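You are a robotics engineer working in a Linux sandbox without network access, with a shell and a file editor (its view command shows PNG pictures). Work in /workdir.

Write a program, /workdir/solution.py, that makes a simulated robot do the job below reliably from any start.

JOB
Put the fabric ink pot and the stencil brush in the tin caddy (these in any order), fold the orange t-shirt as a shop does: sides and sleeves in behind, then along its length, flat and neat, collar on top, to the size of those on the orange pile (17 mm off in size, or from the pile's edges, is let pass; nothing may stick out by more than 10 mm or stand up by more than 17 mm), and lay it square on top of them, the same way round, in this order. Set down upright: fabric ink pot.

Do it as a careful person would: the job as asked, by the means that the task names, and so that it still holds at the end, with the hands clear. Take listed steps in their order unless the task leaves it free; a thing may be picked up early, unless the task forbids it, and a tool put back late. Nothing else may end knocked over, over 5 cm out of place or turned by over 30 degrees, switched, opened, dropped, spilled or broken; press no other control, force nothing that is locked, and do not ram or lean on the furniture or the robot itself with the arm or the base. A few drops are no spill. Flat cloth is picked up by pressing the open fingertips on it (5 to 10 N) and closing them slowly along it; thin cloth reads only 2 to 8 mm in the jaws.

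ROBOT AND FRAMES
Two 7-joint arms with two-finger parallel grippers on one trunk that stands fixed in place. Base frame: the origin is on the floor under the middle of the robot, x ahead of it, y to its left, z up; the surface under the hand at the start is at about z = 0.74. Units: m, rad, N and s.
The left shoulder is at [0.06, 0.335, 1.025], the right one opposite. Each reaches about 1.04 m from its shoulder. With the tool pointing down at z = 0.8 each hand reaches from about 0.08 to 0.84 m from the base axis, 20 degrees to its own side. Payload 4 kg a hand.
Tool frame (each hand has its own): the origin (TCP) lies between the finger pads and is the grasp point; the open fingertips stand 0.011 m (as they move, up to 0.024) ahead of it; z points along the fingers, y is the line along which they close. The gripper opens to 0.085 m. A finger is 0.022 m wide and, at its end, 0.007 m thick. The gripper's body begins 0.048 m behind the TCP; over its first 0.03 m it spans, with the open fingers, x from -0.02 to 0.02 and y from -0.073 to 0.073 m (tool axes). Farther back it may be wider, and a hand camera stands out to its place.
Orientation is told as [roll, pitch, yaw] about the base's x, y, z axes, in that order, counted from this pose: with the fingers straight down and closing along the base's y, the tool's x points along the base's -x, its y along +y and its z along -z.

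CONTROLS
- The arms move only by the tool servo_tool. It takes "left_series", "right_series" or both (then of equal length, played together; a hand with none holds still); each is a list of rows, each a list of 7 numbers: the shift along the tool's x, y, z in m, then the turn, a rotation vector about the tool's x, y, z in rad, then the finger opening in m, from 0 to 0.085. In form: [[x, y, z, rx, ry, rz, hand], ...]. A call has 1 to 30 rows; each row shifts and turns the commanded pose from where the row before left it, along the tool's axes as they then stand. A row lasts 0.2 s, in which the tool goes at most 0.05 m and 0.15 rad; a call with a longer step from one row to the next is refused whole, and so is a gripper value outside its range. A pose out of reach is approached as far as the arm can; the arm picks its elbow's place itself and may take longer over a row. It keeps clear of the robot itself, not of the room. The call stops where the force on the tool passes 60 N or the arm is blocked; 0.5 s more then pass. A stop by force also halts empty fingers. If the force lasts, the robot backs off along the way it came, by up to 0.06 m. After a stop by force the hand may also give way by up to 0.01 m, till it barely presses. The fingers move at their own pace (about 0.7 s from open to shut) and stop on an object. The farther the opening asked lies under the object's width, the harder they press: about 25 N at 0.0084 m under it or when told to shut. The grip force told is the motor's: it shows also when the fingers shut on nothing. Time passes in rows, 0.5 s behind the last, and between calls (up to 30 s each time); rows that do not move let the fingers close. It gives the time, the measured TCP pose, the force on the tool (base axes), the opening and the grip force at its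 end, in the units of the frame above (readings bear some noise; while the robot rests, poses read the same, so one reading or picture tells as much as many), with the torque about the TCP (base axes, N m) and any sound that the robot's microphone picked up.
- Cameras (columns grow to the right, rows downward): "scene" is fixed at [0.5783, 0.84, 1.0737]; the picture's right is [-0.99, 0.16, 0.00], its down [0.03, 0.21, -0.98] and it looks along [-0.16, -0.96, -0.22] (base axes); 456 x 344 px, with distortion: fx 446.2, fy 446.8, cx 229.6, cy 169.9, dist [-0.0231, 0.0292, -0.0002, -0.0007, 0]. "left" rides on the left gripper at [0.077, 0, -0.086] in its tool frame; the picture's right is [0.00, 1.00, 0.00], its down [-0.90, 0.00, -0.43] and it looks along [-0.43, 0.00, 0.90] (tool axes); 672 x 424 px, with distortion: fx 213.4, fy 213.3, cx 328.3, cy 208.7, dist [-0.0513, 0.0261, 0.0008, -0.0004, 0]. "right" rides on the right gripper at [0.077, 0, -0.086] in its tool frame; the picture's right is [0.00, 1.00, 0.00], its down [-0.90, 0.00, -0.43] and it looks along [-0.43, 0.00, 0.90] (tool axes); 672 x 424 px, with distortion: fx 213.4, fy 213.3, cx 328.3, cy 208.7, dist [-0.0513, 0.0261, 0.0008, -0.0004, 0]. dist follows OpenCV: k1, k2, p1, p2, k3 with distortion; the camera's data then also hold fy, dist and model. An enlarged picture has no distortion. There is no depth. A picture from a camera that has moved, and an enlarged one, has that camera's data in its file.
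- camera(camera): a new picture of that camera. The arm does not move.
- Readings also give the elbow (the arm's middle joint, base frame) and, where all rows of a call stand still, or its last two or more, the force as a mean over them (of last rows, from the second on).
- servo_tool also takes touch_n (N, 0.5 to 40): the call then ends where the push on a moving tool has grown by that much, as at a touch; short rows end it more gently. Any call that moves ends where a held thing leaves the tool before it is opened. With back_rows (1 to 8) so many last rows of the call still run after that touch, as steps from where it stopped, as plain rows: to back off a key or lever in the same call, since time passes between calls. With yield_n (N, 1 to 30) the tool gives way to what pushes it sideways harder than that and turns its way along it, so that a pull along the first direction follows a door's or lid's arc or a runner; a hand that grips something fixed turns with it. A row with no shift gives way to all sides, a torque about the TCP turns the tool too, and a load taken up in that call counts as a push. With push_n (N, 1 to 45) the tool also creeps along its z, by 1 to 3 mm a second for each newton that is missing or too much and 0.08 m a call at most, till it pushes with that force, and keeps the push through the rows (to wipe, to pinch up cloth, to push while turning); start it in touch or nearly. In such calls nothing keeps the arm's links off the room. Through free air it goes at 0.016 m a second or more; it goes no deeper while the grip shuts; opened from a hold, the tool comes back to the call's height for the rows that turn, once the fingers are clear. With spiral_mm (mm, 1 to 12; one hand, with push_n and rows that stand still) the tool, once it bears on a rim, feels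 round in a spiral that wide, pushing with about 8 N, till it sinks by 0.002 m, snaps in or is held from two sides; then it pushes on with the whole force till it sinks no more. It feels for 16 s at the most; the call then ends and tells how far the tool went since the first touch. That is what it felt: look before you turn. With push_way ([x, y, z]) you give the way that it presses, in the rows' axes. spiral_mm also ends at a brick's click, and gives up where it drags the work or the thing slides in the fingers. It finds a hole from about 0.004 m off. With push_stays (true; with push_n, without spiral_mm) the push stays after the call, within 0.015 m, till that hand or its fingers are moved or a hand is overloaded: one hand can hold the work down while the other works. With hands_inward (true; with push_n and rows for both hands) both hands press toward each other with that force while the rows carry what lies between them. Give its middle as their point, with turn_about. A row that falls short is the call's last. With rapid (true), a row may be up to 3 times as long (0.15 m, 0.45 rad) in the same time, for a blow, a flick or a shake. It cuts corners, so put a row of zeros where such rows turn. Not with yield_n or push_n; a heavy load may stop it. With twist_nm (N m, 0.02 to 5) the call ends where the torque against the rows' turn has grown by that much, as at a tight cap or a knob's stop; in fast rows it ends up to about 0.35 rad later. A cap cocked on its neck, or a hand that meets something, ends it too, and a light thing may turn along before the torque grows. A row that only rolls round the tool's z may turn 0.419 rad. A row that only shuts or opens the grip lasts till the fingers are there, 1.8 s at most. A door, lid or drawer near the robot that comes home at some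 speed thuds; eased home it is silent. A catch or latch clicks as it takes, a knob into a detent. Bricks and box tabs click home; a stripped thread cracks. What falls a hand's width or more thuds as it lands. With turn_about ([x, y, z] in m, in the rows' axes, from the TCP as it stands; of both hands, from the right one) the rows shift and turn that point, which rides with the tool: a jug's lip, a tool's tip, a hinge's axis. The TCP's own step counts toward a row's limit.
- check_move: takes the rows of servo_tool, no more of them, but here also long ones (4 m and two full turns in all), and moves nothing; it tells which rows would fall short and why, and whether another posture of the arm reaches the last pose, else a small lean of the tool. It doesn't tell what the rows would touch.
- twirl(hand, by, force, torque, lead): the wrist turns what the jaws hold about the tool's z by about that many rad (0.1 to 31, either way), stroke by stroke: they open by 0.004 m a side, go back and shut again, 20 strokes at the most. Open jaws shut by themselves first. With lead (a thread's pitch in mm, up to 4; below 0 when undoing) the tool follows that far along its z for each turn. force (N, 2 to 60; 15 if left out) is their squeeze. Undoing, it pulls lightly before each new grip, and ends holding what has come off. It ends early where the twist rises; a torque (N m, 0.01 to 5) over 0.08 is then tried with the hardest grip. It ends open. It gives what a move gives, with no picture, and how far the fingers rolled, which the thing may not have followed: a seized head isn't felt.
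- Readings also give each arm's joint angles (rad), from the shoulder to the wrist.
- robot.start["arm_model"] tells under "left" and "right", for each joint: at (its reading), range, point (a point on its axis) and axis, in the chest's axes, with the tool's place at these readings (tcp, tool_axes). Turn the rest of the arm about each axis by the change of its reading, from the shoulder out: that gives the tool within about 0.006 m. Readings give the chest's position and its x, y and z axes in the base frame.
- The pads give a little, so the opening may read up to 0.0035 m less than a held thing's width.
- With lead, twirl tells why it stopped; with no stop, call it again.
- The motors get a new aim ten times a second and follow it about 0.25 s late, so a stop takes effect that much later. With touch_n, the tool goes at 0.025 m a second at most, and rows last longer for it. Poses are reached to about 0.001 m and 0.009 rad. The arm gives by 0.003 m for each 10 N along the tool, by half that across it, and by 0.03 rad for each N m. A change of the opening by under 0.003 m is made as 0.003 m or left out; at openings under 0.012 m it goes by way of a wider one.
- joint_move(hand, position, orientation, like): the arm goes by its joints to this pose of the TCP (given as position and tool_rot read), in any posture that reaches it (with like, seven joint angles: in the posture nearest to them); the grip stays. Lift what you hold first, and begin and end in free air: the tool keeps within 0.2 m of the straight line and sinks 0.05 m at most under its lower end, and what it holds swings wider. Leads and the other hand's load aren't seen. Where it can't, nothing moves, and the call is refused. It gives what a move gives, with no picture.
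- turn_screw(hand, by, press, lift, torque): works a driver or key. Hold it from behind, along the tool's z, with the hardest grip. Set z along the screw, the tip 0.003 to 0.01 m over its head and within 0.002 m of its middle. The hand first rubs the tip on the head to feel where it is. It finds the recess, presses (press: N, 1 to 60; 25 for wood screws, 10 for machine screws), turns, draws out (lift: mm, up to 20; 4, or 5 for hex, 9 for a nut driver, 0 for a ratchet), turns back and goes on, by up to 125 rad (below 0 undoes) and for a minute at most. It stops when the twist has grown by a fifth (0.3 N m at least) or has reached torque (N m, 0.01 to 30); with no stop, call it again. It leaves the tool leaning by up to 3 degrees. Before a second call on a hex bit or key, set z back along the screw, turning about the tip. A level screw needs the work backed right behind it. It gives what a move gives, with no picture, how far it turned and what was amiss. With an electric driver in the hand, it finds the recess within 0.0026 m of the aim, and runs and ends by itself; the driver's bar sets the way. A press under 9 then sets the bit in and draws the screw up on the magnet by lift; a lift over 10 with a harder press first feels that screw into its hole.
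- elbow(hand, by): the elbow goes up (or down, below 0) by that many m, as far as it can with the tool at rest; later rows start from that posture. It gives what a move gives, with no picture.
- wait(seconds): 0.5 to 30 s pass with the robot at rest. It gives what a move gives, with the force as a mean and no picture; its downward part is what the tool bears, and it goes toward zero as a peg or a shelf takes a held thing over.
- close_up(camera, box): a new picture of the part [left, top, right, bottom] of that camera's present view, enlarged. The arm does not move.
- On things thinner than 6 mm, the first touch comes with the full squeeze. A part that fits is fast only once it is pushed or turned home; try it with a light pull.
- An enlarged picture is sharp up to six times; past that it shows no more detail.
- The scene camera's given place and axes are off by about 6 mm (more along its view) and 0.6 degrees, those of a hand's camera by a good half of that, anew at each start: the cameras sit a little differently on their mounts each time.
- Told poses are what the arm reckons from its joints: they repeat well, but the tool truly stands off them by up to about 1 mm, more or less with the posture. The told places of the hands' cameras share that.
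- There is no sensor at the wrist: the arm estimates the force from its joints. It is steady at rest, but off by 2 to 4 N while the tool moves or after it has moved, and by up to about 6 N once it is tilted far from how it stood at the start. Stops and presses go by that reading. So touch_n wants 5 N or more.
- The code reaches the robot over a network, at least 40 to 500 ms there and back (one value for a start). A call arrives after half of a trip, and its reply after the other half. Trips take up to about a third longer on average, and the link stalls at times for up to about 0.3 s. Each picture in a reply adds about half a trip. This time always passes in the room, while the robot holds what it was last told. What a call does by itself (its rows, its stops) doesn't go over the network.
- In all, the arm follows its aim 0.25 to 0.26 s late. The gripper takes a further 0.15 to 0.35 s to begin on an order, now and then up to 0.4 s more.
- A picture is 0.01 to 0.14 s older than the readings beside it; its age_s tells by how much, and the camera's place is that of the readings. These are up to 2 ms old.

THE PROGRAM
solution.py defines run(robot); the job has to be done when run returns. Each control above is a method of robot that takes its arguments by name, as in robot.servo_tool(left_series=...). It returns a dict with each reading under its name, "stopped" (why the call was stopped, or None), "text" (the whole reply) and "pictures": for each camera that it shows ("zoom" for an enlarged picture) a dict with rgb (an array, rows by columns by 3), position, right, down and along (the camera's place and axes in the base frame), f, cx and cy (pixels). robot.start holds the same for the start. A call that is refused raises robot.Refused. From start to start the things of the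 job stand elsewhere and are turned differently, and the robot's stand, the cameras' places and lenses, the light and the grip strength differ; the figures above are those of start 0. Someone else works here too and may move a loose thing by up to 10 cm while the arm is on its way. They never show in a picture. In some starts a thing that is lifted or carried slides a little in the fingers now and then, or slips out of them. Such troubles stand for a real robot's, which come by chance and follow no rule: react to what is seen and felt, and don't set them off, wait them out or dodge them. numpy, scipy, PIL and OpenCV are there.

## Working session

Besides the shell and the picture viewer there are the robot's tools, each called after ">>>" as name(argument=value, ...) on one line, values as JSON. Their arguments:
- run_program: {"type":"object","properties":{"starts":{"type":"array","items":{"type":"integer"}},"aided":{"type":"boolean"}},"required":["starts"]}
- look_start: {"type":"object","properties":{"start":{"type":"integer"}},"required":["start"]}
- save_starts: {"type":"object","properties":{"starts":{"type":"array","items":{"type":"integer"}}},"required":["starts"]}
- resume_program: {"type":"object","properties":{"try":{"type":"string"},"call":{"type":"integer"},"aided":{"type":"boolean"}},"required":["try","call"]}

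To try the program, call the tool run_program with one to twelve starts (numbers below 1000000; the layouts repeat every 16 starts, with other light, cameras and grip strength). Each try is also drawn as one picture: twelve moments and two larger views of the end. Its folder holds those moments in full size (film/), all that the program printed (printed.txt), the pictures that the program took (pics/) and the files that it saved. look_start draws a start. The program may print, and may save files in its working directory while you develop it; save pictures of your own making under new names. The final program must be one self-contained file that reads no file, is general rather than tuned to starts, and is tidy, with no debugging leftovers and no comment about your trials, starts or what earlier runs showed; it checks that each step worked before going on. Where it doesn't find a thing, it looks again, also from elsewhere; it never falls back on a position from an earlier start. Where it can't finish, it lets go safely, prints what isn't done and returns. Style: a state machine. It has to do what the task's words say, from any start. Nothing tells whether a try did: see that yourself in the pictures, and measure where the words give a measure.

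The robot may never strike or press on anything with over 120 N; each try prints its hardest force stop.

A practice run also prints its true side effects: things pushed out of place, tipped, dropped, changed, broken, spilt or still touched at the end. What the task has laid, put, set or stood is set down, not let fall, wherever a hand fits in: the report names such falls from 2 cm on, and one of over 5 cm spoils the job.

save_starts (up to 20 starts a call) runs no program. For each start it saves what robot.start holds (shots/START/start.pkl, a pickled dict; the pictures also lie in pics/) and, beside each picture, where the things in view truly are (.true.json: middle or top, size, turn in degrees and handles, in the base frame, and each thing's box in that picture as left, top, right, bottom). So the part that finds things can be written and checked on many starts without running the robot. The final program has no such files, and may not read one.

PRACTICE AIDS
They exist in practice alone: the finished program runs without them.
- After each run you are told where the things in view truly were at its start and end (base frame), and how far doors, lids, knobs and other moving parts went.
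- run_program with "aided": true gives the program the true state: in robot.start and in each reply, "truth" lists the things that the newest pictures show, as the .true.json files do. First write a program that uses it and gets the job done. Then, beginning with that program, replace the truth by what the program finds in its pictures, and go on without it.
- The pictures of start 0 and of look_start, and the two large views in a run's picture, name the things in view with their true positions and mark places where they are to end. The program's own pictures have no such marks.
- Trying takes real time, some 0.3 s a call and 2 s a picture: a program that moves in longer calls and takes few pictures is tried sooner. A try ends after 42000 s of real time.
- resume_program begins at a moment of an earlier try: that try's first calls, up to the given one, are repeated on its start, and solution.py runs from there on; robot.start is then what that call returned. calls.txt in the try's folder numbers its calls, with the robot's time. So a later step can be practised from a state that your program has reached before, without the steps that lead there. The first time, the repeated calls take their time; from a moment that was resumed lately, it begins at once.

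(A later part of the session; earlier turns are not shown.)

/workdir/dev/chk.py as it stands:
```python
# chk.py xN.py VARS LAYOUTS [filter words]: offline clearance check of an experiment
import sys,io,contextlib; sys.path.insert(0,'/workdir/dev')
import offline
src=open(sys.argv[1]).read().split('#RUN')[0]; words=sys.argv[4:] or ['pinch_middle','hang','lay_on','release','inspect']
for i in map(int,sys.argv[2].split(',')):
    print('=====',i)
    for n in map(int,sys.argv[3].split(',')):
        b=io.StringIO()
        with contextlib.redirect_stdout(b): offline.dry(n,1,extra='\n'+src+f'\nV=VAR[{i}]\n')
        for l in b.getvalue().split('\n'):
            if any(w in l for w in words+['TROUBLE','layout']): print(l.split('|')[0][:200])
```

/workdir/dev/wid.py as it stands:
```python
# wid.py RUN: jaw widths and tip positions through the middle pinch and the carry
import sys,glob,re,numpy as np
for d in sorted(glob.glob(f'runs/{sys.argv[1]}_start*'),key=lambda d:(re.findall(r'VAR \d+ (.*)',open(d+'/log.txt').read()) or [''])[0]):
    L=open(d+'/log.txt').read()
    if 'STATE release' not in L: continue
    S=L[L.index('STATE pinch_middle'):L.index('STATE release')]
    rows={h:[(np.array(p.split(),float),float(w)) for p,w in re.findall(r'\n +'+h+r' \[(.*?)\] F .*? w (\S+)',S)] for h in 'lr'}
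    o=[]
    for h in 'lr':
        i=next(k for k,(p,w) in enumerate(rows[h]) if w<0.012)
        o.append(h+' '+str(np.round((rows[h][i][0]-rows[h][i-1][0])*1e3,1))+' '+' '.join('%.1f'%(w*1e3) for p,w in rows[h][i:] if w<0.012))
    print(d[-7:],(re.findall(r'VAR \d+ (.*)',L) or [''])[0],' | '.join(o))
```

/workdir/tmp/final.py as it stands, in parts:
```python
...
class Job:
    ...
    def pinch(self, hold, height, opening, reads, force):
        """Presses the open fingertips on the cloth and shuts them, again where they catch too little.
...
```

View /workdir/tmp/m.png

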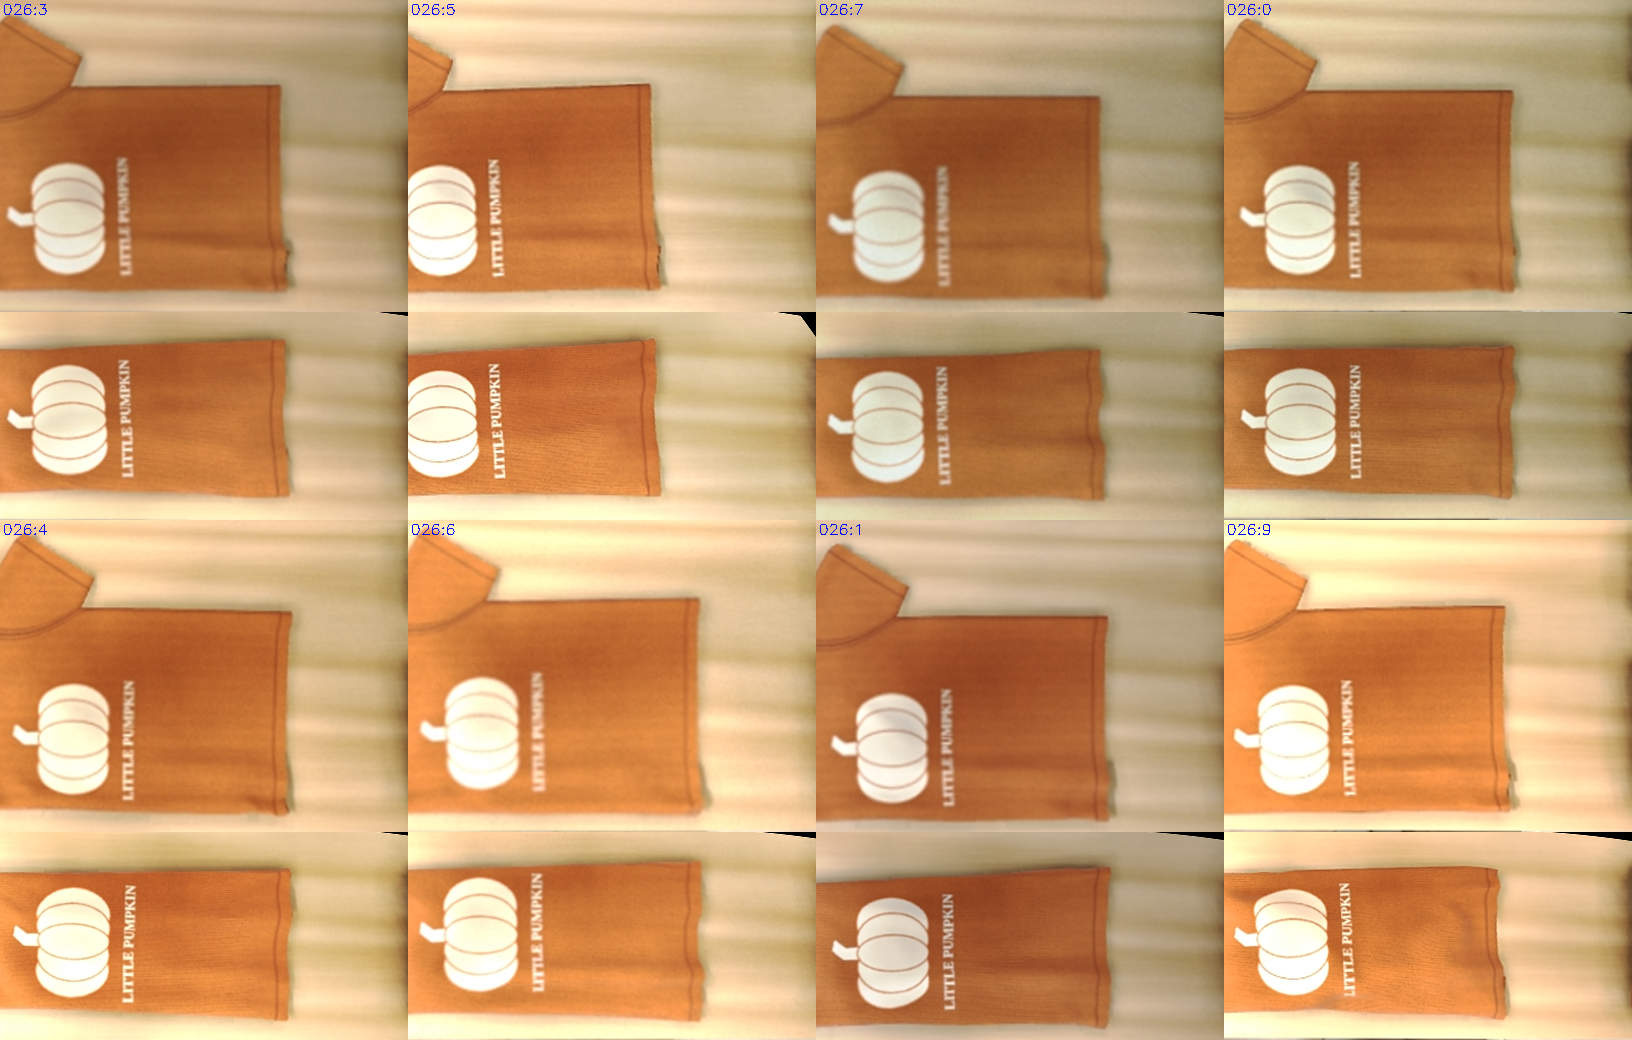

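```bash
cd /workdir
cat src/p1_base.py src/p2_view.py; sed -n 1,140p src/p3_find.py
```

```text
"""Put the ink pot and the stencil brush in the caddy, fold the t-shirt and lay it on the pile.

The job is a state machine (class Job). All places come from the hand cameras.
Lengths are in metres. Angles are in degrees, except where the robot reads or is told them.
"""
from dataclasses import dataclass, replace
from typing import NamedTuple

import cv2
import numpy as np
from scipy.optimize import least_squares, minimize
from scipy.spatial import cKDTree
from scipy.spatial.transform import Rotation

HANDS = ("left", "right")
TABLE_Z = 0.74
CLOTH_Z = TABLE_Z + 0.005                    # top of the shirt as it lies open
OPEN = 0.085
TIP_AHEAD = 0.0225                           # fingertips ahead of the TCP, jaws nearly shut
FINGER_HALF_WIDTH = 0.011
CAMERA_IN_TOOL = np.array([0.077, 0.0, -0.086])
FINGERS_DOWN = np.diag([-1.0, 1.0, -1.0])    # tool axes at roll = pitch = yaw = 0
UP = np.array([0.0, 0.0, 1.0])


class Trouble(Exception):
    """A step did not work."""


# ---------------------------------------------------------------- geometry

def about(axis, angle):
    return Rotation.from_euler(axis, angle, degrees=True).as_matrix()


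def heading(angle):
    return about("z", angle)[:, 0]


def azimuth(vector):
    return float(np.degrees(np.arctan2(vector[1], vector[0])))


def wrap(angle, period=360.0):
    return (angle + period / 2) % period - period / 2


def hand_axes(turn=0.0, lean=0.0, tilt=0.0, flipped=False):
    """Tool axes with the fingers down and the camera on the side that `turn` points to.

    The hand leans back from that side by `lean` (about the line along which the jaws close) and
    sideways by `tilt`. `flipped` puts the camera on the side that the hand leans to.
    """
    spin = about("z", 0 if flipped else 180)
    return about("z", turn) @ about("x", tilt) @ about("y", -lean) @ spin @ FINGERS_DOWN


@dataclass(frozen=True)
class Frame:
    """A place and a direction on the table: u runs along the direction, v to the left of it."""
    x: float
    y: float
    yaw: float = 0.0

    def point(self, u=0.0, v=0.0, z=0.0):
        return np.array([self.x, self.y, z]) + about("z", self.yaw) @ [u, v, 0.0]

    def moved(self, u=0.0, v=0.0, turn=0.0):
        x, y, _ = self.point(u, v)
        return Frame(x, y, self.yaw + turn)

    def local(self, points):
        return (np.asarray(points)[..., :2] - [self.x, self.y]) @ about("z", self.yaw)[:2, :2]

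    def grid(self, us, vs, z):
        """Points of the base frame for all pairs of u (rows) and v (columns)."""
        axes = about("z", self.yaw)
        return self.point(z=z) + us[:, None, None] * axes[:, 0] + vs[None, :, None] * axes[:, 1]


def robust_line(s, t):
    """Offset and slope of the line t = offset + slope * s, with little regard for outliers."""
    fit = least_squares(lambda c: c[0] + c[1] * s - t, [np.median(t), 0.0], loss="soft_l1", f_scale=0.001)
    return fit.x


# ---------------------------------------------------------------- pictures

FINGER_SLOPE = 0.09      # below this slope of a ray, the hand's own fingers stand in the picture
PALM_SLOPE = 0.5         # and below this one the gap between them ends


class View:
    """A hand camera's picture, its pixels sorted by colour, and its place in the base frame."""

    def __init__(self, hand, picture, opening, mount):
        self.hand = hand
        self.mount = mount
        self.told_position = np.array(picture["position"], float)
        self.told_axes = np.column_stack([picture["right"], picture["down"], picture["along"]])
        self.focal = np.array([picture["f"], picture.get("fy", picture["f"])], float)
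        self.centre = np.array([picture["cx"], picture["cy"]], float)
        self.dist = np.array(picture.get("dist", np.zeros(5)), float)

        rgb = cv2.GaussianBlur(np.asarray(picture["rgb"], np.float32), (0, 0), 0.8) + 6
        red, green, blue = np.moveaxis(rgb, 2, 0)
        rows, columns = np.indices(red.shape)
        across = np.abs(columns - self.centre[0]) / self.focal[0]
        below = (rows - self.centre[1]) / self.focal[1]
        between_fingers = (across < opening / 0.24 - 0.06) & (below < PALM_SLOPE)
        self.clear = (below < FINGER_SLOPE) | between_fingers

        self.redness = np.log(red / green)
        warmth = np.log(red / blue)
        cloth = (self.redness > 0.36) & (warmth > 0.8) & self.clear
        seen = cloth.sum() > 500
        self.cloth_redness = np.median(self.redness[cloth]) - 0.18 if seen else 0.32
        cloth_green = np.median(green[cloth]) if seen else 0.65 * np.median(green[self.clear])
        shade = np.log(green / cloth_green)
        blue = (warmth < -0.2) & self.clear
        beside_blue = cv2.dilate(blue.astype(np.uint8), np.ones((5, 5), np.uint8)) > 0
        dark = (warmth < 0.45) & (shade < -0.3) & self.clear
        self.masks = {
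            "blue": blue,
            "bluish": ((warmth < -0.1) | (beside_blue & (warmth < 0.12)) | (dark & (warmth < 0.2))) & self.clear,
            "dark": dark & ~beside_blue,
            "grey": (warmth < 0.24) & (shade < 0.5) & self.clear,
            "warm": (warmth > 0.27) & self.clear,
        }

    def pose(self, mount=None):
        """The camera's place and axes, with the turn and shift on its mount allowed for."""
        mount = self.mount if mount is None else mount
        return self.told_position + self.told_axes @ mount[3:], self.told_axes @ cv2.Rodrigues(mount[:3])[0]

    def project(self, points):
        position, axes = self.pose()
        seen = (np.asarray(points) - position) @ axes
        x, y = np.moveaxis(seen[..., :2] / np.maximum(seen[..., 2:], 1e-3), -1, 0)
        k1, k2, p1, p2, k3 = self.dist
        r2 = np.minimum(x * x + y * y, 6.0)
        gain = 1 + r2 * (k1 + r2 * (k2 + r2 * k3))
        bent = [x * gain + 2 * p1 * x * y + p2 * (r2 + 2 * x * x), y * gain + p1 * (r2 + 2 * y * y) + 2 * p2 * x * y]
        return np.clip(np.stack(bent, -1) * self.focal + self.centre, -5000, 5000)

    def ground(self, pixels, z, mount=None):
        """Where the rays of these pixels meet the level z."""
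        position, axes = self.pose(mount)
        bent = ((np.asarray(pixels, float) - self.centre) / self.focal).reshape(-1, 1, 2)
        slopes = cv2.undistortPoints(bent, np.eye(3), self.dist).reshape(-1, 2)
        rays = np.column_stack([slopes, np.ones(len(slopes))]) @ axes.T
        return position + rays * ((z - position[2]) / np.minimum(rays[:, 2], -1e-3))[:, None]

    def sample(self, image, points):
        """The values of a picture-sized array at a grid of points; zero outside the picture."""
        pixels = self.project(points).astype(np.float32)
        return cv2.remap(image.astype(np.float32), pixels[..., 0], pixels[..., 1], cv2.INTER_LINEAR)

    def cloth_outlines(self, z):
        """The orange patches, largest first, as (outline at level z, whether it is wholly in view)."""
        scale = 3
        fine = cv2.resize(self.redness * self.clear, None, fx=scale, fy=scale, interpolation=cv2.INTER_LINEAR)
        inner = cv2.erode(self.clear.astype(np.uint8), np.ones((5, 5), np.uint8), borderValue=0)
        patches = []
        for rough in contours(fine > self.cloth_redness):
            inside = cv2.fillPoly(np.zeros(fine.shape, np.uint8), [rough], 1) > 0
            level = np.median(fine[inside & (fine > self.cloth_redness)]) - 0.17      # leaves out its shadow
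            for pixels in contours(inside & (fine > level)):
                whole = inner[pixels[:, 1] // scale, pixels[:, 0] // scale].all()
                patches.append((self.ground((pixels + 0.5) / scale - 0.5, z)[:, :2], whole))
        return sorted(patches, key=lambda patch: -area(patch[0]))

    def cloth_at(self, point, z):
        """The outline of the orange patch with its middle near this point, if it is wholly in view."""
        for outline, whole in self.cloth_outlines(z):
            if whole and np.linalg.norm(middle(convex(outline)) - point[:2]) < 0.1:
                return outline
        return None


def contours(mask):
    """The pixels round each large patch of a mask."""
    mask = cv2.morphologyEx(mask.astype(np.uint8), cv2.MORPH_OPEN, np.ones((5, 5), np.uint8))
    return [line[:, 0] for line in cv2.findContours(mask, cv2.RETR_EXTERNAL, cv2.CHAIN_APPROX_NONE)[0] if len(line) > 300]


def area(outline):
    return cv2.contourArea(outline.astype(np.float32))


def middle(outline):
    moments = cv2.moments(outline.astype(np.float32))
    return np.array([moments["m10"], moments["m01"]]) / moments["m00"]


def convex(outline):
    """The convex hull of an outline, with a point at every millimetre."""
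    corners = cv2.convexHull(outline.astype(np.float32))[:, 0].astype(float)
    return np.vstack([np.linspace(a, b, int(np.linalg.norm(b - a) / 0.001) + 1, endpoint=False)
                      for a, b in zip(corners, np.roll(corners, -1, axis=0))])


def match_features(first, second, outline, z, patch=20, reach=30):
    """Pairs of pixels in two views that show the same spots of the cloth inside an outline."""
    step, margin = 0.001, (patch + reach + 8) * 0.001
    low, high = outline.min(0) - margin, outline.max(0) + margin
    points = Frame(0, 0).grid(np.arange(low[0], high[0], step), np.arange(low[1], high[1], step), z)
    plans = [view.sample(np.minimum(view.redness, view.cloth_redness + 0.12), points) for view in (first, second)]
    box = np.ones((2 * patch + 3,) * 2, np.uint8)
    usable = [cv2.erode((view.sample(view.clear, points) > 0.99).astype(np.uint8), box) for view in (first, second)]
    region = np.zeros(points.shape[:2], np.uint8)
    cv2.fillPoly(region, [np.round((outline - low) / step)[:, ::-1].astype(np.int32)], 1)
    region = cv2.dilate(region, np.ones((7, 7), np.uint8)) & usable[0]
    corners = cv2.goodFeaturesToTrack(plans[0], 60, 0.03, 12, mask=region, blockSize=15)
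    here, there = [], []
    for column, row in [] if corners is None else corners[:, 0].astype(int):
        template = plans[0][row - patch:row + patch + 1, column - patch:column + patch + 1]
        size = patch + reach
        score = cv2.matchTemplate(plans[1][row - size:row + size + 1, column - size:column + size + 1],
                                  template, cv2.TM_CCOEFF_NORMED)
        i, j = np.unravel_index(score.argmax(), score.shape)
        if score[i, j] > 0.85 and 0 < min(i, j) and max(i, j) < 2 * reach and usable[1][row + i - reach, column + j - reach]:
            shift = [i - reach + peak_offset(score[i - 1:i + 2, j]), j - reach + peak_offset(score[i, j - 1:j + 2]), 0]
            here.append(points[row, column])
            there.append(points[row, column] + step * np.array(shift))
    return first.project(np.reshape(here, (-1, 3))), second.project(np.reshape(there, (-1, 3)))


def peak_offset(three):
    return 0.5 * (three[0] - three[2]) / min(three[0] - 2 * three[1] + three[2], -1e-9)


def fit_mounts(views, outline):
    """How each camera truly sits on its mount, such that all views agree on the flat shirt.

    Returns the corrections by hand and the disagreement that is left.
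    """
    pairs = [(a, b, *match_features(a, b, outline, CLOTH_Z)) for i, a in enumerate(views) for b in views[i + 1:]]
    pairs = [pair for pair in pairs if len(pair[2]) >= 5]
    if len(pairs) < len(views):
        raise Trouble("too little of the shirt is seen to true the cameras")
    spread = np.tile([0.006] * 3 + [0.0035] * 3, 2)

    def mounts_of(x):
        return dict(zip(HANDS, np.split(x * spread, 2)))

    def gaps(x):
        mounts = mounts_of(x)
        return np.concatenate([(a.ground(p, CLOTH_Z, mounts[a.hand]) - b.ground(q, CLOTH_Z, mounts[b.hand]))[:, :2].ravel()
                               for a, b, p, q in pairs])

    fit = least_squares(lambda x: np.r_[gaps(x) / 0.001, x], np.zeros(12), loss="soft_l1")
    return mounts_of(fit.x), float(np.median(np.abs(gaps(fit.x))))


def height_of_cloth(first, second, outline):
    """The level at which two views agree best on the cloth inside an outline."""
    centre, half = middle(outline), 0.42 * np.ptp(outline, axis=0)
    spans = [np.arange(-h, h, 0.002) for h in half]

    def likeness(z):
        points = Frame(*centre).grid(*spans, z)
        both = np.minimum(first.sample(first.clear, points), second.sample(second.clear, points)) > 0.99
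        if both.mean() < 0.5:
            return 0.0
        return np.corrcoef(*(view.sample(view.redness, points)[both] for view in (first, second)))[0, 1]

    level = max(np.arange(TABLE_Z, TABLE_Z + 0.12, 0.001), key=likeness)
    if likeness(level) < 0.7:
        raise Trouble("the top of the pile is not seen from two sides")
    return float(level)


# ---------------------------------------------------------------- the shirt, the pile and the caddy

@dataclass(frozen=True)
class Panel:
    """A flat thing: its frame lies in its middle, with u along its length."""
    frame: Frame
    length: float
    width: float
    top: float = CLOTH_Z

    @property
    def foot(self):
        """Its frame, moved to the middle of the end where u is least."""
        return self.frame.moved(u=-self.length / 2)

    def distance(self, point):
        """How far a point lies outside it, seen from above; below zero inside."""
        return float(np.max(np.abs(self.frame.local(point)) - [self.length / 2, self.width / 2]))


def measure_shirt(outline):
    """The open shirt as a panel as wide as its body, with u from the hem to the collar."""
    points = outline[::3]
    tree = cKDTree(outline)
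    centre = Frame(*middle(outline))

    def lopsidedness(x):
        frame = centre.moved(turn=x[0]).moved(v=x[1] / 100)
        mirrored = frame.local(points) * [1, -1] @ about("z", frame.yaw)[:2, :2].T + [frame.x, frame.y]
        return np.minimum(tree.query(mirrored)[0], 0.02).mean()

    rough = min(range(-90, 90, 3), key=lambda turn: lopsidedness([turn, 0]))
    fit = minimize(lopsidedness, [rough, 0], method="Nelder-Mead",
                   options={"initial_simplex": [[rough, 0], [rough + 1, 0], [rough, 0.3]], "xatol": 0.01})
    frame = centre.moved(turn=fit.x[0]).moved(v=fit.x[1] / 100)
    u, v = frame.local(outline).T
    if u[np.abs(v).argmax()] < 0:            # the sleeves are at the collar's end
        frame, u, v = frame.moved(turn=180), -u, -v
    hem = np.median(u[(u < 0) & (np.abs(v) < 0.1)])
    body = (u > hem + 0.02) & (u < hem + 0.15)
    shirt = Panel(frame.moved(u=(hem + u.max()) / 2), u.max() - hem, 2 * np.median(np.abs(v[body])))
    return shirt if fit.fun < 0.005 and 0.3 < shirt.length < 0.6 and np.ptp(v) > shirt.width + 0.05 else None


def side_line(outline, frame, side, span):
    """The edge on one side (1 left, -1 right) of a frame's u axis as a line v = offset + slope * u."""
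    u, v = frame.local(outline).T
    chosen = (u > span[0]) & (u < span[1]) & (side * v > 0)
    if chosen.sum() < 20:
        raise Trouble("an edge of the cloth is not where it should be")
    return robust_line(u[chosen], v[chosen])


def midline(outline, yaw):
    """A frame on the line midway between the side edges of folded cloth, and the width there."""
    frame = Frame(*middle(outline), yaw)
    for _ in range(2):
        u = frame.local(outline)[:, 0]
        left, right = (side_line(outline, frame, side, (u.min() + 0.025, u.max() - 0.04)) for side in (1, -1))
        frame = frame.moved(v=(left[0] + right[0]) / 2, turn=np.degrees(left[1] + right[1]) / 2)
    return frame, left[0] - right[0]


def measure_strip(outline, yaw):
    """The shirt with both sides folded in, with u from the hem to the collar."""
    frame, width = midline(outline, yaw)
    u, v = frame.local(outline).T
    hem = np.median(u[(u < 0) & (np.abs(v) < 0.4 * width)])
    return Panel(frame.moved(u=(hem + u.max()) / 2), u.max() - hem, width)


def measure_stack(outline, yaw, top):
    """The box round a folded shirt, whose print may reach its edge; u runs about along `yaw`."""
    outline = convex(outline)
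    frame, _ = midline(outline, yaw)
    seen = frame.local(outline)
    return Panel(frame.moved(*(seen.min(0) + seen.max(0)) / 2), *np.ptp(seen, axis=0), top)


CADDY = Panel(Frame(0, 0), length=0.12, width=0.17, top=TABLE_Z + 0.03)
CADDY_FLOOR_Z = TABLE_Z + 0.003
CADDY_WALL = 0.007


def find_caddy(view, near, reach):
    """The grey rectangle of the caddy's size with wood around it, within `reach` of a frame."""
    step, border = 0.002, 0.014
    inside = np.ones((round(CADDY.length / step), round(CADDY.width / step)), np.float32)
    inside = np.pad(inside, round(border / step))
    ring = 1 - inside
    span = np.arange(-reach - 0.1, reach + 0.1, step)

    def best_at(turn):
        frame = Frame(near.x, near.y, turn)
        points = frame.grid(span, span, CADDY.top)
        grey, wood, clear = (view.sample(mask, points) for mask in (view.masks["grey"], view.masks["warm"], view.clear))

        def total(image, kernel):
            return cv2.matchTemplate(image, kernel, cv2.TM_CCORR) / kernel.sum()

        filled = total(clear - 2 * wood, inside) / np.maximum(total(clear, inside), 0.6)
        framed = total(wood - grey, ring) / np.maximum(total(clear, ring), 0.5)
        score = (filled + framed) / 2 * (total(grey, inside) > 0.25)
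        i, j = np.unravel_index(score.argmax(), score.shape)
        offset = span[0] + step * (np.array([i, j]) + (np.array(inside.shape) - 1) / 2)
        return score[i, j], frame.moved(*offset)

    def best_of(turns):
        return max((best_at(turn) for turn in turns), key=lambda found: found[0])

    score, frame = best_of(best_of(range(-90, 90, 10))[1].yaw + np.arange(-6, 7, 1.5))
    return replace(CADDY, frame=frame) if score > 0.6 else None


# ---------------------------------------------------------------- the pot and the brush

@dataclass(frozen=True)
class Kind:
    """A round thing, known in a picture by one part of one colour."""
    name: str
    height: float
    radius: float
    core: str                # the View's mask that shows the core of that part
    colour: str              # and the one that shows all of it
    profile: tuple           # that part: (distance from the thing's middle along its axis, radius)
    hold: float              # where along its axis it is gripped


POT = Kind("fabric ink pot", 0.052, 0.024, "dark", "dark", ((0.015, 0.0235), (0.026, 0.0235)), 0.012)
BRUSH = Kind("stencil brush", 0.094, 0.012, "blue", "bluish",
             ((-0.006, 0.011), (0.012, 0.012), (0.043, 0.008), (0.047, 0.005)), 0.012)


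@dataclass(frozen=True)
class Thing:
    """A pot or brush on the table or over it. When it lies, the frame's u runs from its foot to its top."""
    kind: Kind
    frame: Frame
    upright: bool
```

```bash
cd /workdir; cat build.sh; wc -l src/*.py; cat src/p1_base.py src/p2_view.py
```

```text
#!/bin/sh
# build.sh [dev]: solution.py from src/ (with the logging hook if "dev")
cd /workdir; cat src/p1_base.py src/p2_view.py src/p3_find.py src/p4_arms.py src/p5_job.py > tmp/final.py
if [ "$1" = dev ]; then cat tmp/final.py dev/hook.py $2 > solution.py; else cp tmp/final.py solution.py; fi
   85 src/p1_base.py
  187 src/p2_view.py
  221 src/p3_find.py
  166 src/p4_arms.py
  467 src/p5_job.py
 1126 total
"""Put the ink pot and the stencil brush in the caddy, fold the t-shirt and lay it on the pile.

The job is a state machine (class Job). All places come from the hand cameras.
Lengths are in metres. Angles are in degrees, except where the robot reads or is told them.
"""
from dataclasses import dataclass, replace
from typing import NamedTuple

import cv2
import numpy as np
from scipy.optimize import least_squares, minimize
from scipy.spatial import cKDTree
from scipy.spatial.transform import Rotation

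HANDS = ("left", "right")
TABLE_Z = 0.74
CLOTH_Z = TABLE_Z + 0.005                    # top of the shirt as it lies open
OPEN = 0.085
TIP_AHEAD = 0.0225                           # fingertips ahead of the TCP, jaws nearly shut
FINGER_HALF_WIDTH = 0.011
CAMERA_IN_TOOL = np.array([0.077, 0.0, -0.086])
FINGERS_DOWN = np.diag([-1.0, 1.0, -1.0])    # tool axes at roll = pitch = yaw = 0
UP = np.array([0.0, 0.0, 1.0])


class Trouble(Exception):
    """A step did not work."""


# ---------------------------------------------------------------- geometry

def about(axis, angle):
    return Rotation.from_euler(axis, angle, degrees=True).as_matrix()


def heading(angle):
    return about("z", angle)[:, 0]


def azimuth(vector):
    return float(np.degrees(np.arctan2(vector[1], vector[0])))


def wrap(angle, period=360.0):
    return (angle + period / 2) % period - period / 2


def hand_axes(turn=0.0, lean=0.0, tilt=0.0, flipped=False):
    """Tool axes with the fingers down and the camera on the side that `turn` points to.

    The hand leans back from that side by `lean` (about the line along which the jaws close) and
    sideways by `tilt`. `flipped` puts the camera on the side that the hand leans to.
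    """
    spin = about("z", 0 if flipped else 180)
    return about("z", turn) @ about("x", tilt) @ about("y", -lean) @ spin @ FINGERS_DOWN


@dataclass(frozen=True)
class Frame:
    """A place and a direction on the table: u runs along the direction, v to the left of it."""
    x: float
    y: float
    yaw: float = 0.0

    def point(self, u=0.0, v=0.0, z=0.0):
        return np.array([self.x, self.y, z]) + about("z", self.yaw) @ [u, v, 0.0]

    def moved(self, u=0.0, v=0.0, turn=0.0):
        x, y, _ = self.point(u, v)
        return Frame(x, y, self.yaw + turn)

    def local(self, points):
        return (np.asarray(points)[..., :2] - [self.x, self.y]) @ about("z", self.yaw)[:2, :2]

    def grid(self, us, vs, z):
        """Points of the base frame for all pairs of u (rows) and v (columns)."""
        axes = about("z", self.yaw)
        return self.point(z=z) + us[:, None, None] * axes[:, 0] + vs[None, :, None] * axes[:, 1]


def robust_line(s, t):
    """Offset and slope of the line t = offset + slope * s, with little regard for outliers."""
    fit = least_squares(lambda c: c[0] + c[1] * s - t, [np.median(t), 0.0], loss="soft_l1", f_scale=0.001)
    return fit.x


# ---------------------------------------------------------------- pictures

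FINGER_SLOPE = 0.09      # below this slope of a ray, the hand's own fingers stand in the picture
PALM_SLOPE = 0.5         # and below this one the gap between them ends


class View:
    """A hand camera's picture, its pixels sorted by colour, and its place in the base frame."""

    def __init__(self, hand, picture, opening, mount):
        self.hand = hand
        self.mount = mount
        self.told_position = np.array(picture["position"], float)
        self.told_axes = np.column_stack([picture["right"], picture["down"], picture["along"]])
        self.focal = np.array([picture["f"], picture.get("fy", picture["f"])], float)
        self.centre = np.array([picture["cx"], picture["cy"]], float)
        self.dist = np.array(picture.get("dist", np.zeros(5)), float)

        rgb = cv2.GaussianBlur(np.asarray(picture["rgb"], np.float32), (0, 0), 0.8) + 6
        red, green, blue = np.moveaxis(rgb, 2, 0)
        rows, columns = np.indices(red.shape)
        across = np.abs(columns - self.centre[0]) / self.focal[0]
        below = (rows - self.centre[1]) / self.focal[1]
        between_fingers = (across < opening / 0.24 - 0.06) & (below < PALM_SLOPE)
        self.clear = (below < FINGER_SLOPE) | between_fingers

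        self.redness = np.log(red / green)
        warmth = np.log(red / blue)
        cloth = (self.redness > 0.36) & (warmth > 0.8) & self.clear
        seen = cloth.sum() > 500
        self.cloth_redness = np.median(self.redness[cloth]) - 0.18 if seen else 0.32
        cloth_green = np.median(green[cloth]) if seen else 0.65 * np.median(green[self.clear])
        shade = np.log(green / cloth_green)
        blue = (warmth < -0.2) & self.clear
        beside_blue = cv2.dilate(blue.astype(np.uint8), np.ones((5, 5), np.uint8)) > 0
        dark = (warmth < 0.45) & (shade < -0.3) & self.clear
        self.masks = {
            "blue": blue,
            "bluish": ((warmth < -0.1) | (beside_blue & (warmth < 0.12)) | (dark & (warmth < 0.2))) & self.clear,
            "dark": dark & ~beside_blue,
            "grey": (warmth < 0.24) & (shade < 0.5) & self.clear,
            "warm": (warmth > 0.27) & self.clear,
        }

    def pose(self, mount=None):
        """The camera's place and axes, with the turn and shift on its mount allowed for."""
        mount = self.mount if mount is None else mount
        return self.told_position + self.told_axes @ mount[3:], self.told_axes @ cv2.Rodrigues(mount[:3])[0]

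    def project(self, points):
        position, axes = self.pose()
        seen = (np.asarray(points) - position) @ axes
        x, y = np.moveaxis(seen[..., :2] / np.maximum(seen[..., 2:], 1e-3), -1, 0)
        k1, k2, p1, p2, k3 = self.dist
        r2 = np.minimum(x * x + y * y, 6.0)
        gain = 1 + r2 * (k1 + r2 * (k2 + r2 * k3))
        bent = [x * gain + 2 * p1 * x * y + p2 * (r2 + 2 * x * x), y * gain + p1 * (r2 + 2 * y * y) + 2 * p2 * x * y]
        return np.clip(np.stack(bent, -1) * self.focal + self.centre, -5000, 5000)

    def ground(self, pixels, z, mount=None):
        """Where the rays of these pixels meet the level z."""
        position, axes = self.pose(mount)
        bent = ((np.asarray(pixels, float) - self.centre) / self.focal).reshape(-1, 1, 2)
        slopes = cv2.undistortPoints(bent, np.eye(3), self.dist).reshape(-1, 2)
        rays = np.column_stack([slopes, np.ones(len(slopes))]) @ axes.T
        return position + rays * ((z - position[2]) / np.minimum(rays[:, 2], -1e-3))[:, None]

    def sample(self, image, points):
        """The values of a picture-sized array at a grid of points; zero outside the picture."""
        pixels = self.project(points).astype(np.float32)
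        return cv2.remap(image.astype(np.float32), pixels[..., 0], pixels[..., 1], cv2.INTER_LINEAR)

    def cloth_outlines(self, z):
        """The orange patches, largest first, as (outline at level z, whether it is wholly in view)."""
        scale = 3
        fine = cv2.resize(self.redness * self.clear, None, fx=scale, fy=scale, interpolation=cv2.INTER_LINEAR)
        inner = cv2.erode(self.clear.astype(np.uint8), np.ones((5, 5), np.uint8), borderValue=0)
        patches = []
        for rough in contours(fine > self.cloth_redness):
            inside = cv2.fillPoly(np.zeros(fine.shape, np.uint8), [rough], 1) > 0
            level = np.median(fine[inside & (fine > self.cloth_redness)]) - 0.17      # leaves out its shadow
            for pixels in contours(inside & (fine > level)):
                whole = inner[pixels[:, 1] // scale, pixels[:, 0] // scale].all()
                patches.append((self.ground((pixels + 0.5) / scale - 0.5, z)[:, :2], whole))
        return sorted(patches, key=lambda patch: -area(patch[0]))

    def cloth_at(self, point, z):
        """The outline of the orange patch with its middle near this point, if it is wholly in view."""
        for outline, whole in self.cloth_outlines(z):
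            if whole and np.linalg.norm(middle(convex(outline)) - point[:2]) < 0.1:
                return outline
        return None


def contours(mask):
    """The pixels round each large patch of a mask."""
    mask = cv2.morphologyEx(mask.astype(np.uint8), cv2.MORPH_OPEN, np.ones((5, 5), np.uint8))
    return [line[:, 0] for line in cv2.findContours(mask, cv2.RETR_EXTERNAL, cv2.CHAIN_APPROX_NONE)[0] if len(line) > 300]


def area(outline):
    return cv2.contourArea(outline.astype(np.float32))


def middle(outline):
    moments = cv2.moments(outline.astype(np.float32))
    return np.array([moments["m10"], moments["m01"]]) / moments["m00"]


def convex(outline):
    """The convex hull of an outline, with a point at every millimetre."""
    corners = cv2.convexHull(outline.astype(np.float32))[:, 0].astype(float)
    return np.vstack([np.linspace(a, b, int(np.linalg.norm(b - a) / 0.001) + 1, endpoint=False)
                      for a, b in zip(corners, np.roll(corners, -1, axis=0))])


def match_features(first, second, outline, z, patch=20, reach=30):
    """Pairs of pixels in two views that show the same spots of the cloth inside an outline."""
    step, margin = 0.001, (patch + reach + 8) * 0.001
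    low, high = outline.min(0) - margin, outline.max(0) + margin
    points = Frame(0, 0).grid(np.arange(low[0], high[0], step), np.arange(low[1], high[1], step), z)
    plans = [view.sample(np.minimum(view.redness, view.cloth_redness + 0.12), points) for view in (first, second)]
    box = np.ones((2 * patch + 3,) * 2, np.uint8)
    usable = [cv2.erode((view.sample(view.clear, points) > 0.99).astype(np.uint8), box) for view in (first, second)]
    region = np.zeros(points.shape[:2], np.uint8)
    cv2.fillPoly(region, [np.round((outline - low) / step)[:, ::-1].astype(np.int32)], 1)
    region = cv2.dilate(region, np.ones((7, 7), np.uint8)) & usable[0]
    corners = cv2.goodFeaturesToTrack(plans[0], 60, 0.03, 12, mask=region, blockSize=15)
    here, there = [], []
    for column, row in [] if corners is None else corners[:, 0].astype(int):
        template = plans[0][row - patch:row + patch + 1, column - patch:column + patch + 1]
        size = patch + reach
        score = cv2.matchTemplate(plans[1][row - size:row + size + 1, column - size:column + size + 1],
                                  template, cv2.TM_CCOEFF_NORMED)
        i, j = np.unravel_index(score.argmax(), score.shape)
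        if score[i, j] > 0.85 and 0 < min(i, j) and max(i, j) < 2 * reach and usable[1][row + i - reach, column + j - reach]:
            shift = [i - reach + peak_offset(score[i - 1:i + 2, j]), j - reach + peak_offset(score[i, j - 1:j + 2]), 0]
            here.append(points[row, column])
            there.append(points[row, column] + step * np.array(shift))
    return first.project(np.reshape(here, (-1, 3))), second.project(np.reshape(there, (-1, 3)))


def peak_offset(three):
    return 0.5 * (three[0] - three[2]) / min(three[0] - 2 * three[1] + three[2], -1e-9)


def fit_mounts(views, outline):
    """How each camera truly sits on its mount, such that all views agree on the flat shirt.

    Returns the corrections by hand and the disagreement that is left.
    """
    pairs = [(a, b, *match_features(a, b, outline, CLOTH_Z)) for i, a in enumerate(views) for b in views[i + 1:]]
    pairs = [pair for pair in pairs if len(pair[2]) >= 5]
    if len(pairs) < len(views):
        raise Trouble("too little of the shirt is seen to true the cameras")
    spread = np.tile([0.006] * 3 + [0.0035] * 3, 2)

    def mounts_of(x):
        return dict(zip(HANDS, np.split(x * spread, 2)))

    def gaps(x):
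        mounts = mounts_of(x)
        return np.concatenate([(a.ground(p, CLOTH_Z, mounts[a.hand]) - b.ground(q, CLOTH_Z, mounts[b.hand]))[:, :2].ravel()
                               for a, b, p, q in pairs])

    fit = least_squares(lambda x: np.r_[gaps(x) / 0.001, x], np.zeros(12), loss="soft_l1")
    return mounts_of(fit.x), float(np.median(np.abs(gaps(fit.x))))


def height_of_cloth(first, second, outline):
    """The level at which two views agree best on the cloth inside an outline."""
    centre, half = middle(outline), 0.42 * np.ptp(outline, axis=0)
    spans = [np.arange(-h, h, 0.002) for h in half]

    def likeness(z):
        points = Frame(*centre).grid(*spans, z)
        both = np.minimum(first.sample(first.clear, points), second.sample(second.clear, points)) > 0.99
        if both.mean() < 0.5:
            return 0.0
        return np.corrcoef(*(view.sample(view.redness, points)[both] for view in (first, second)))[0, 1]

    level = max(np.arange(TABLE_Z, TABLE_Z + 0.12, 0.001), key=likeness)
    if likeness(level) < 0.7:
        raise Trouble("the top of the pile is not seen from two sides")
    return float(level)
```

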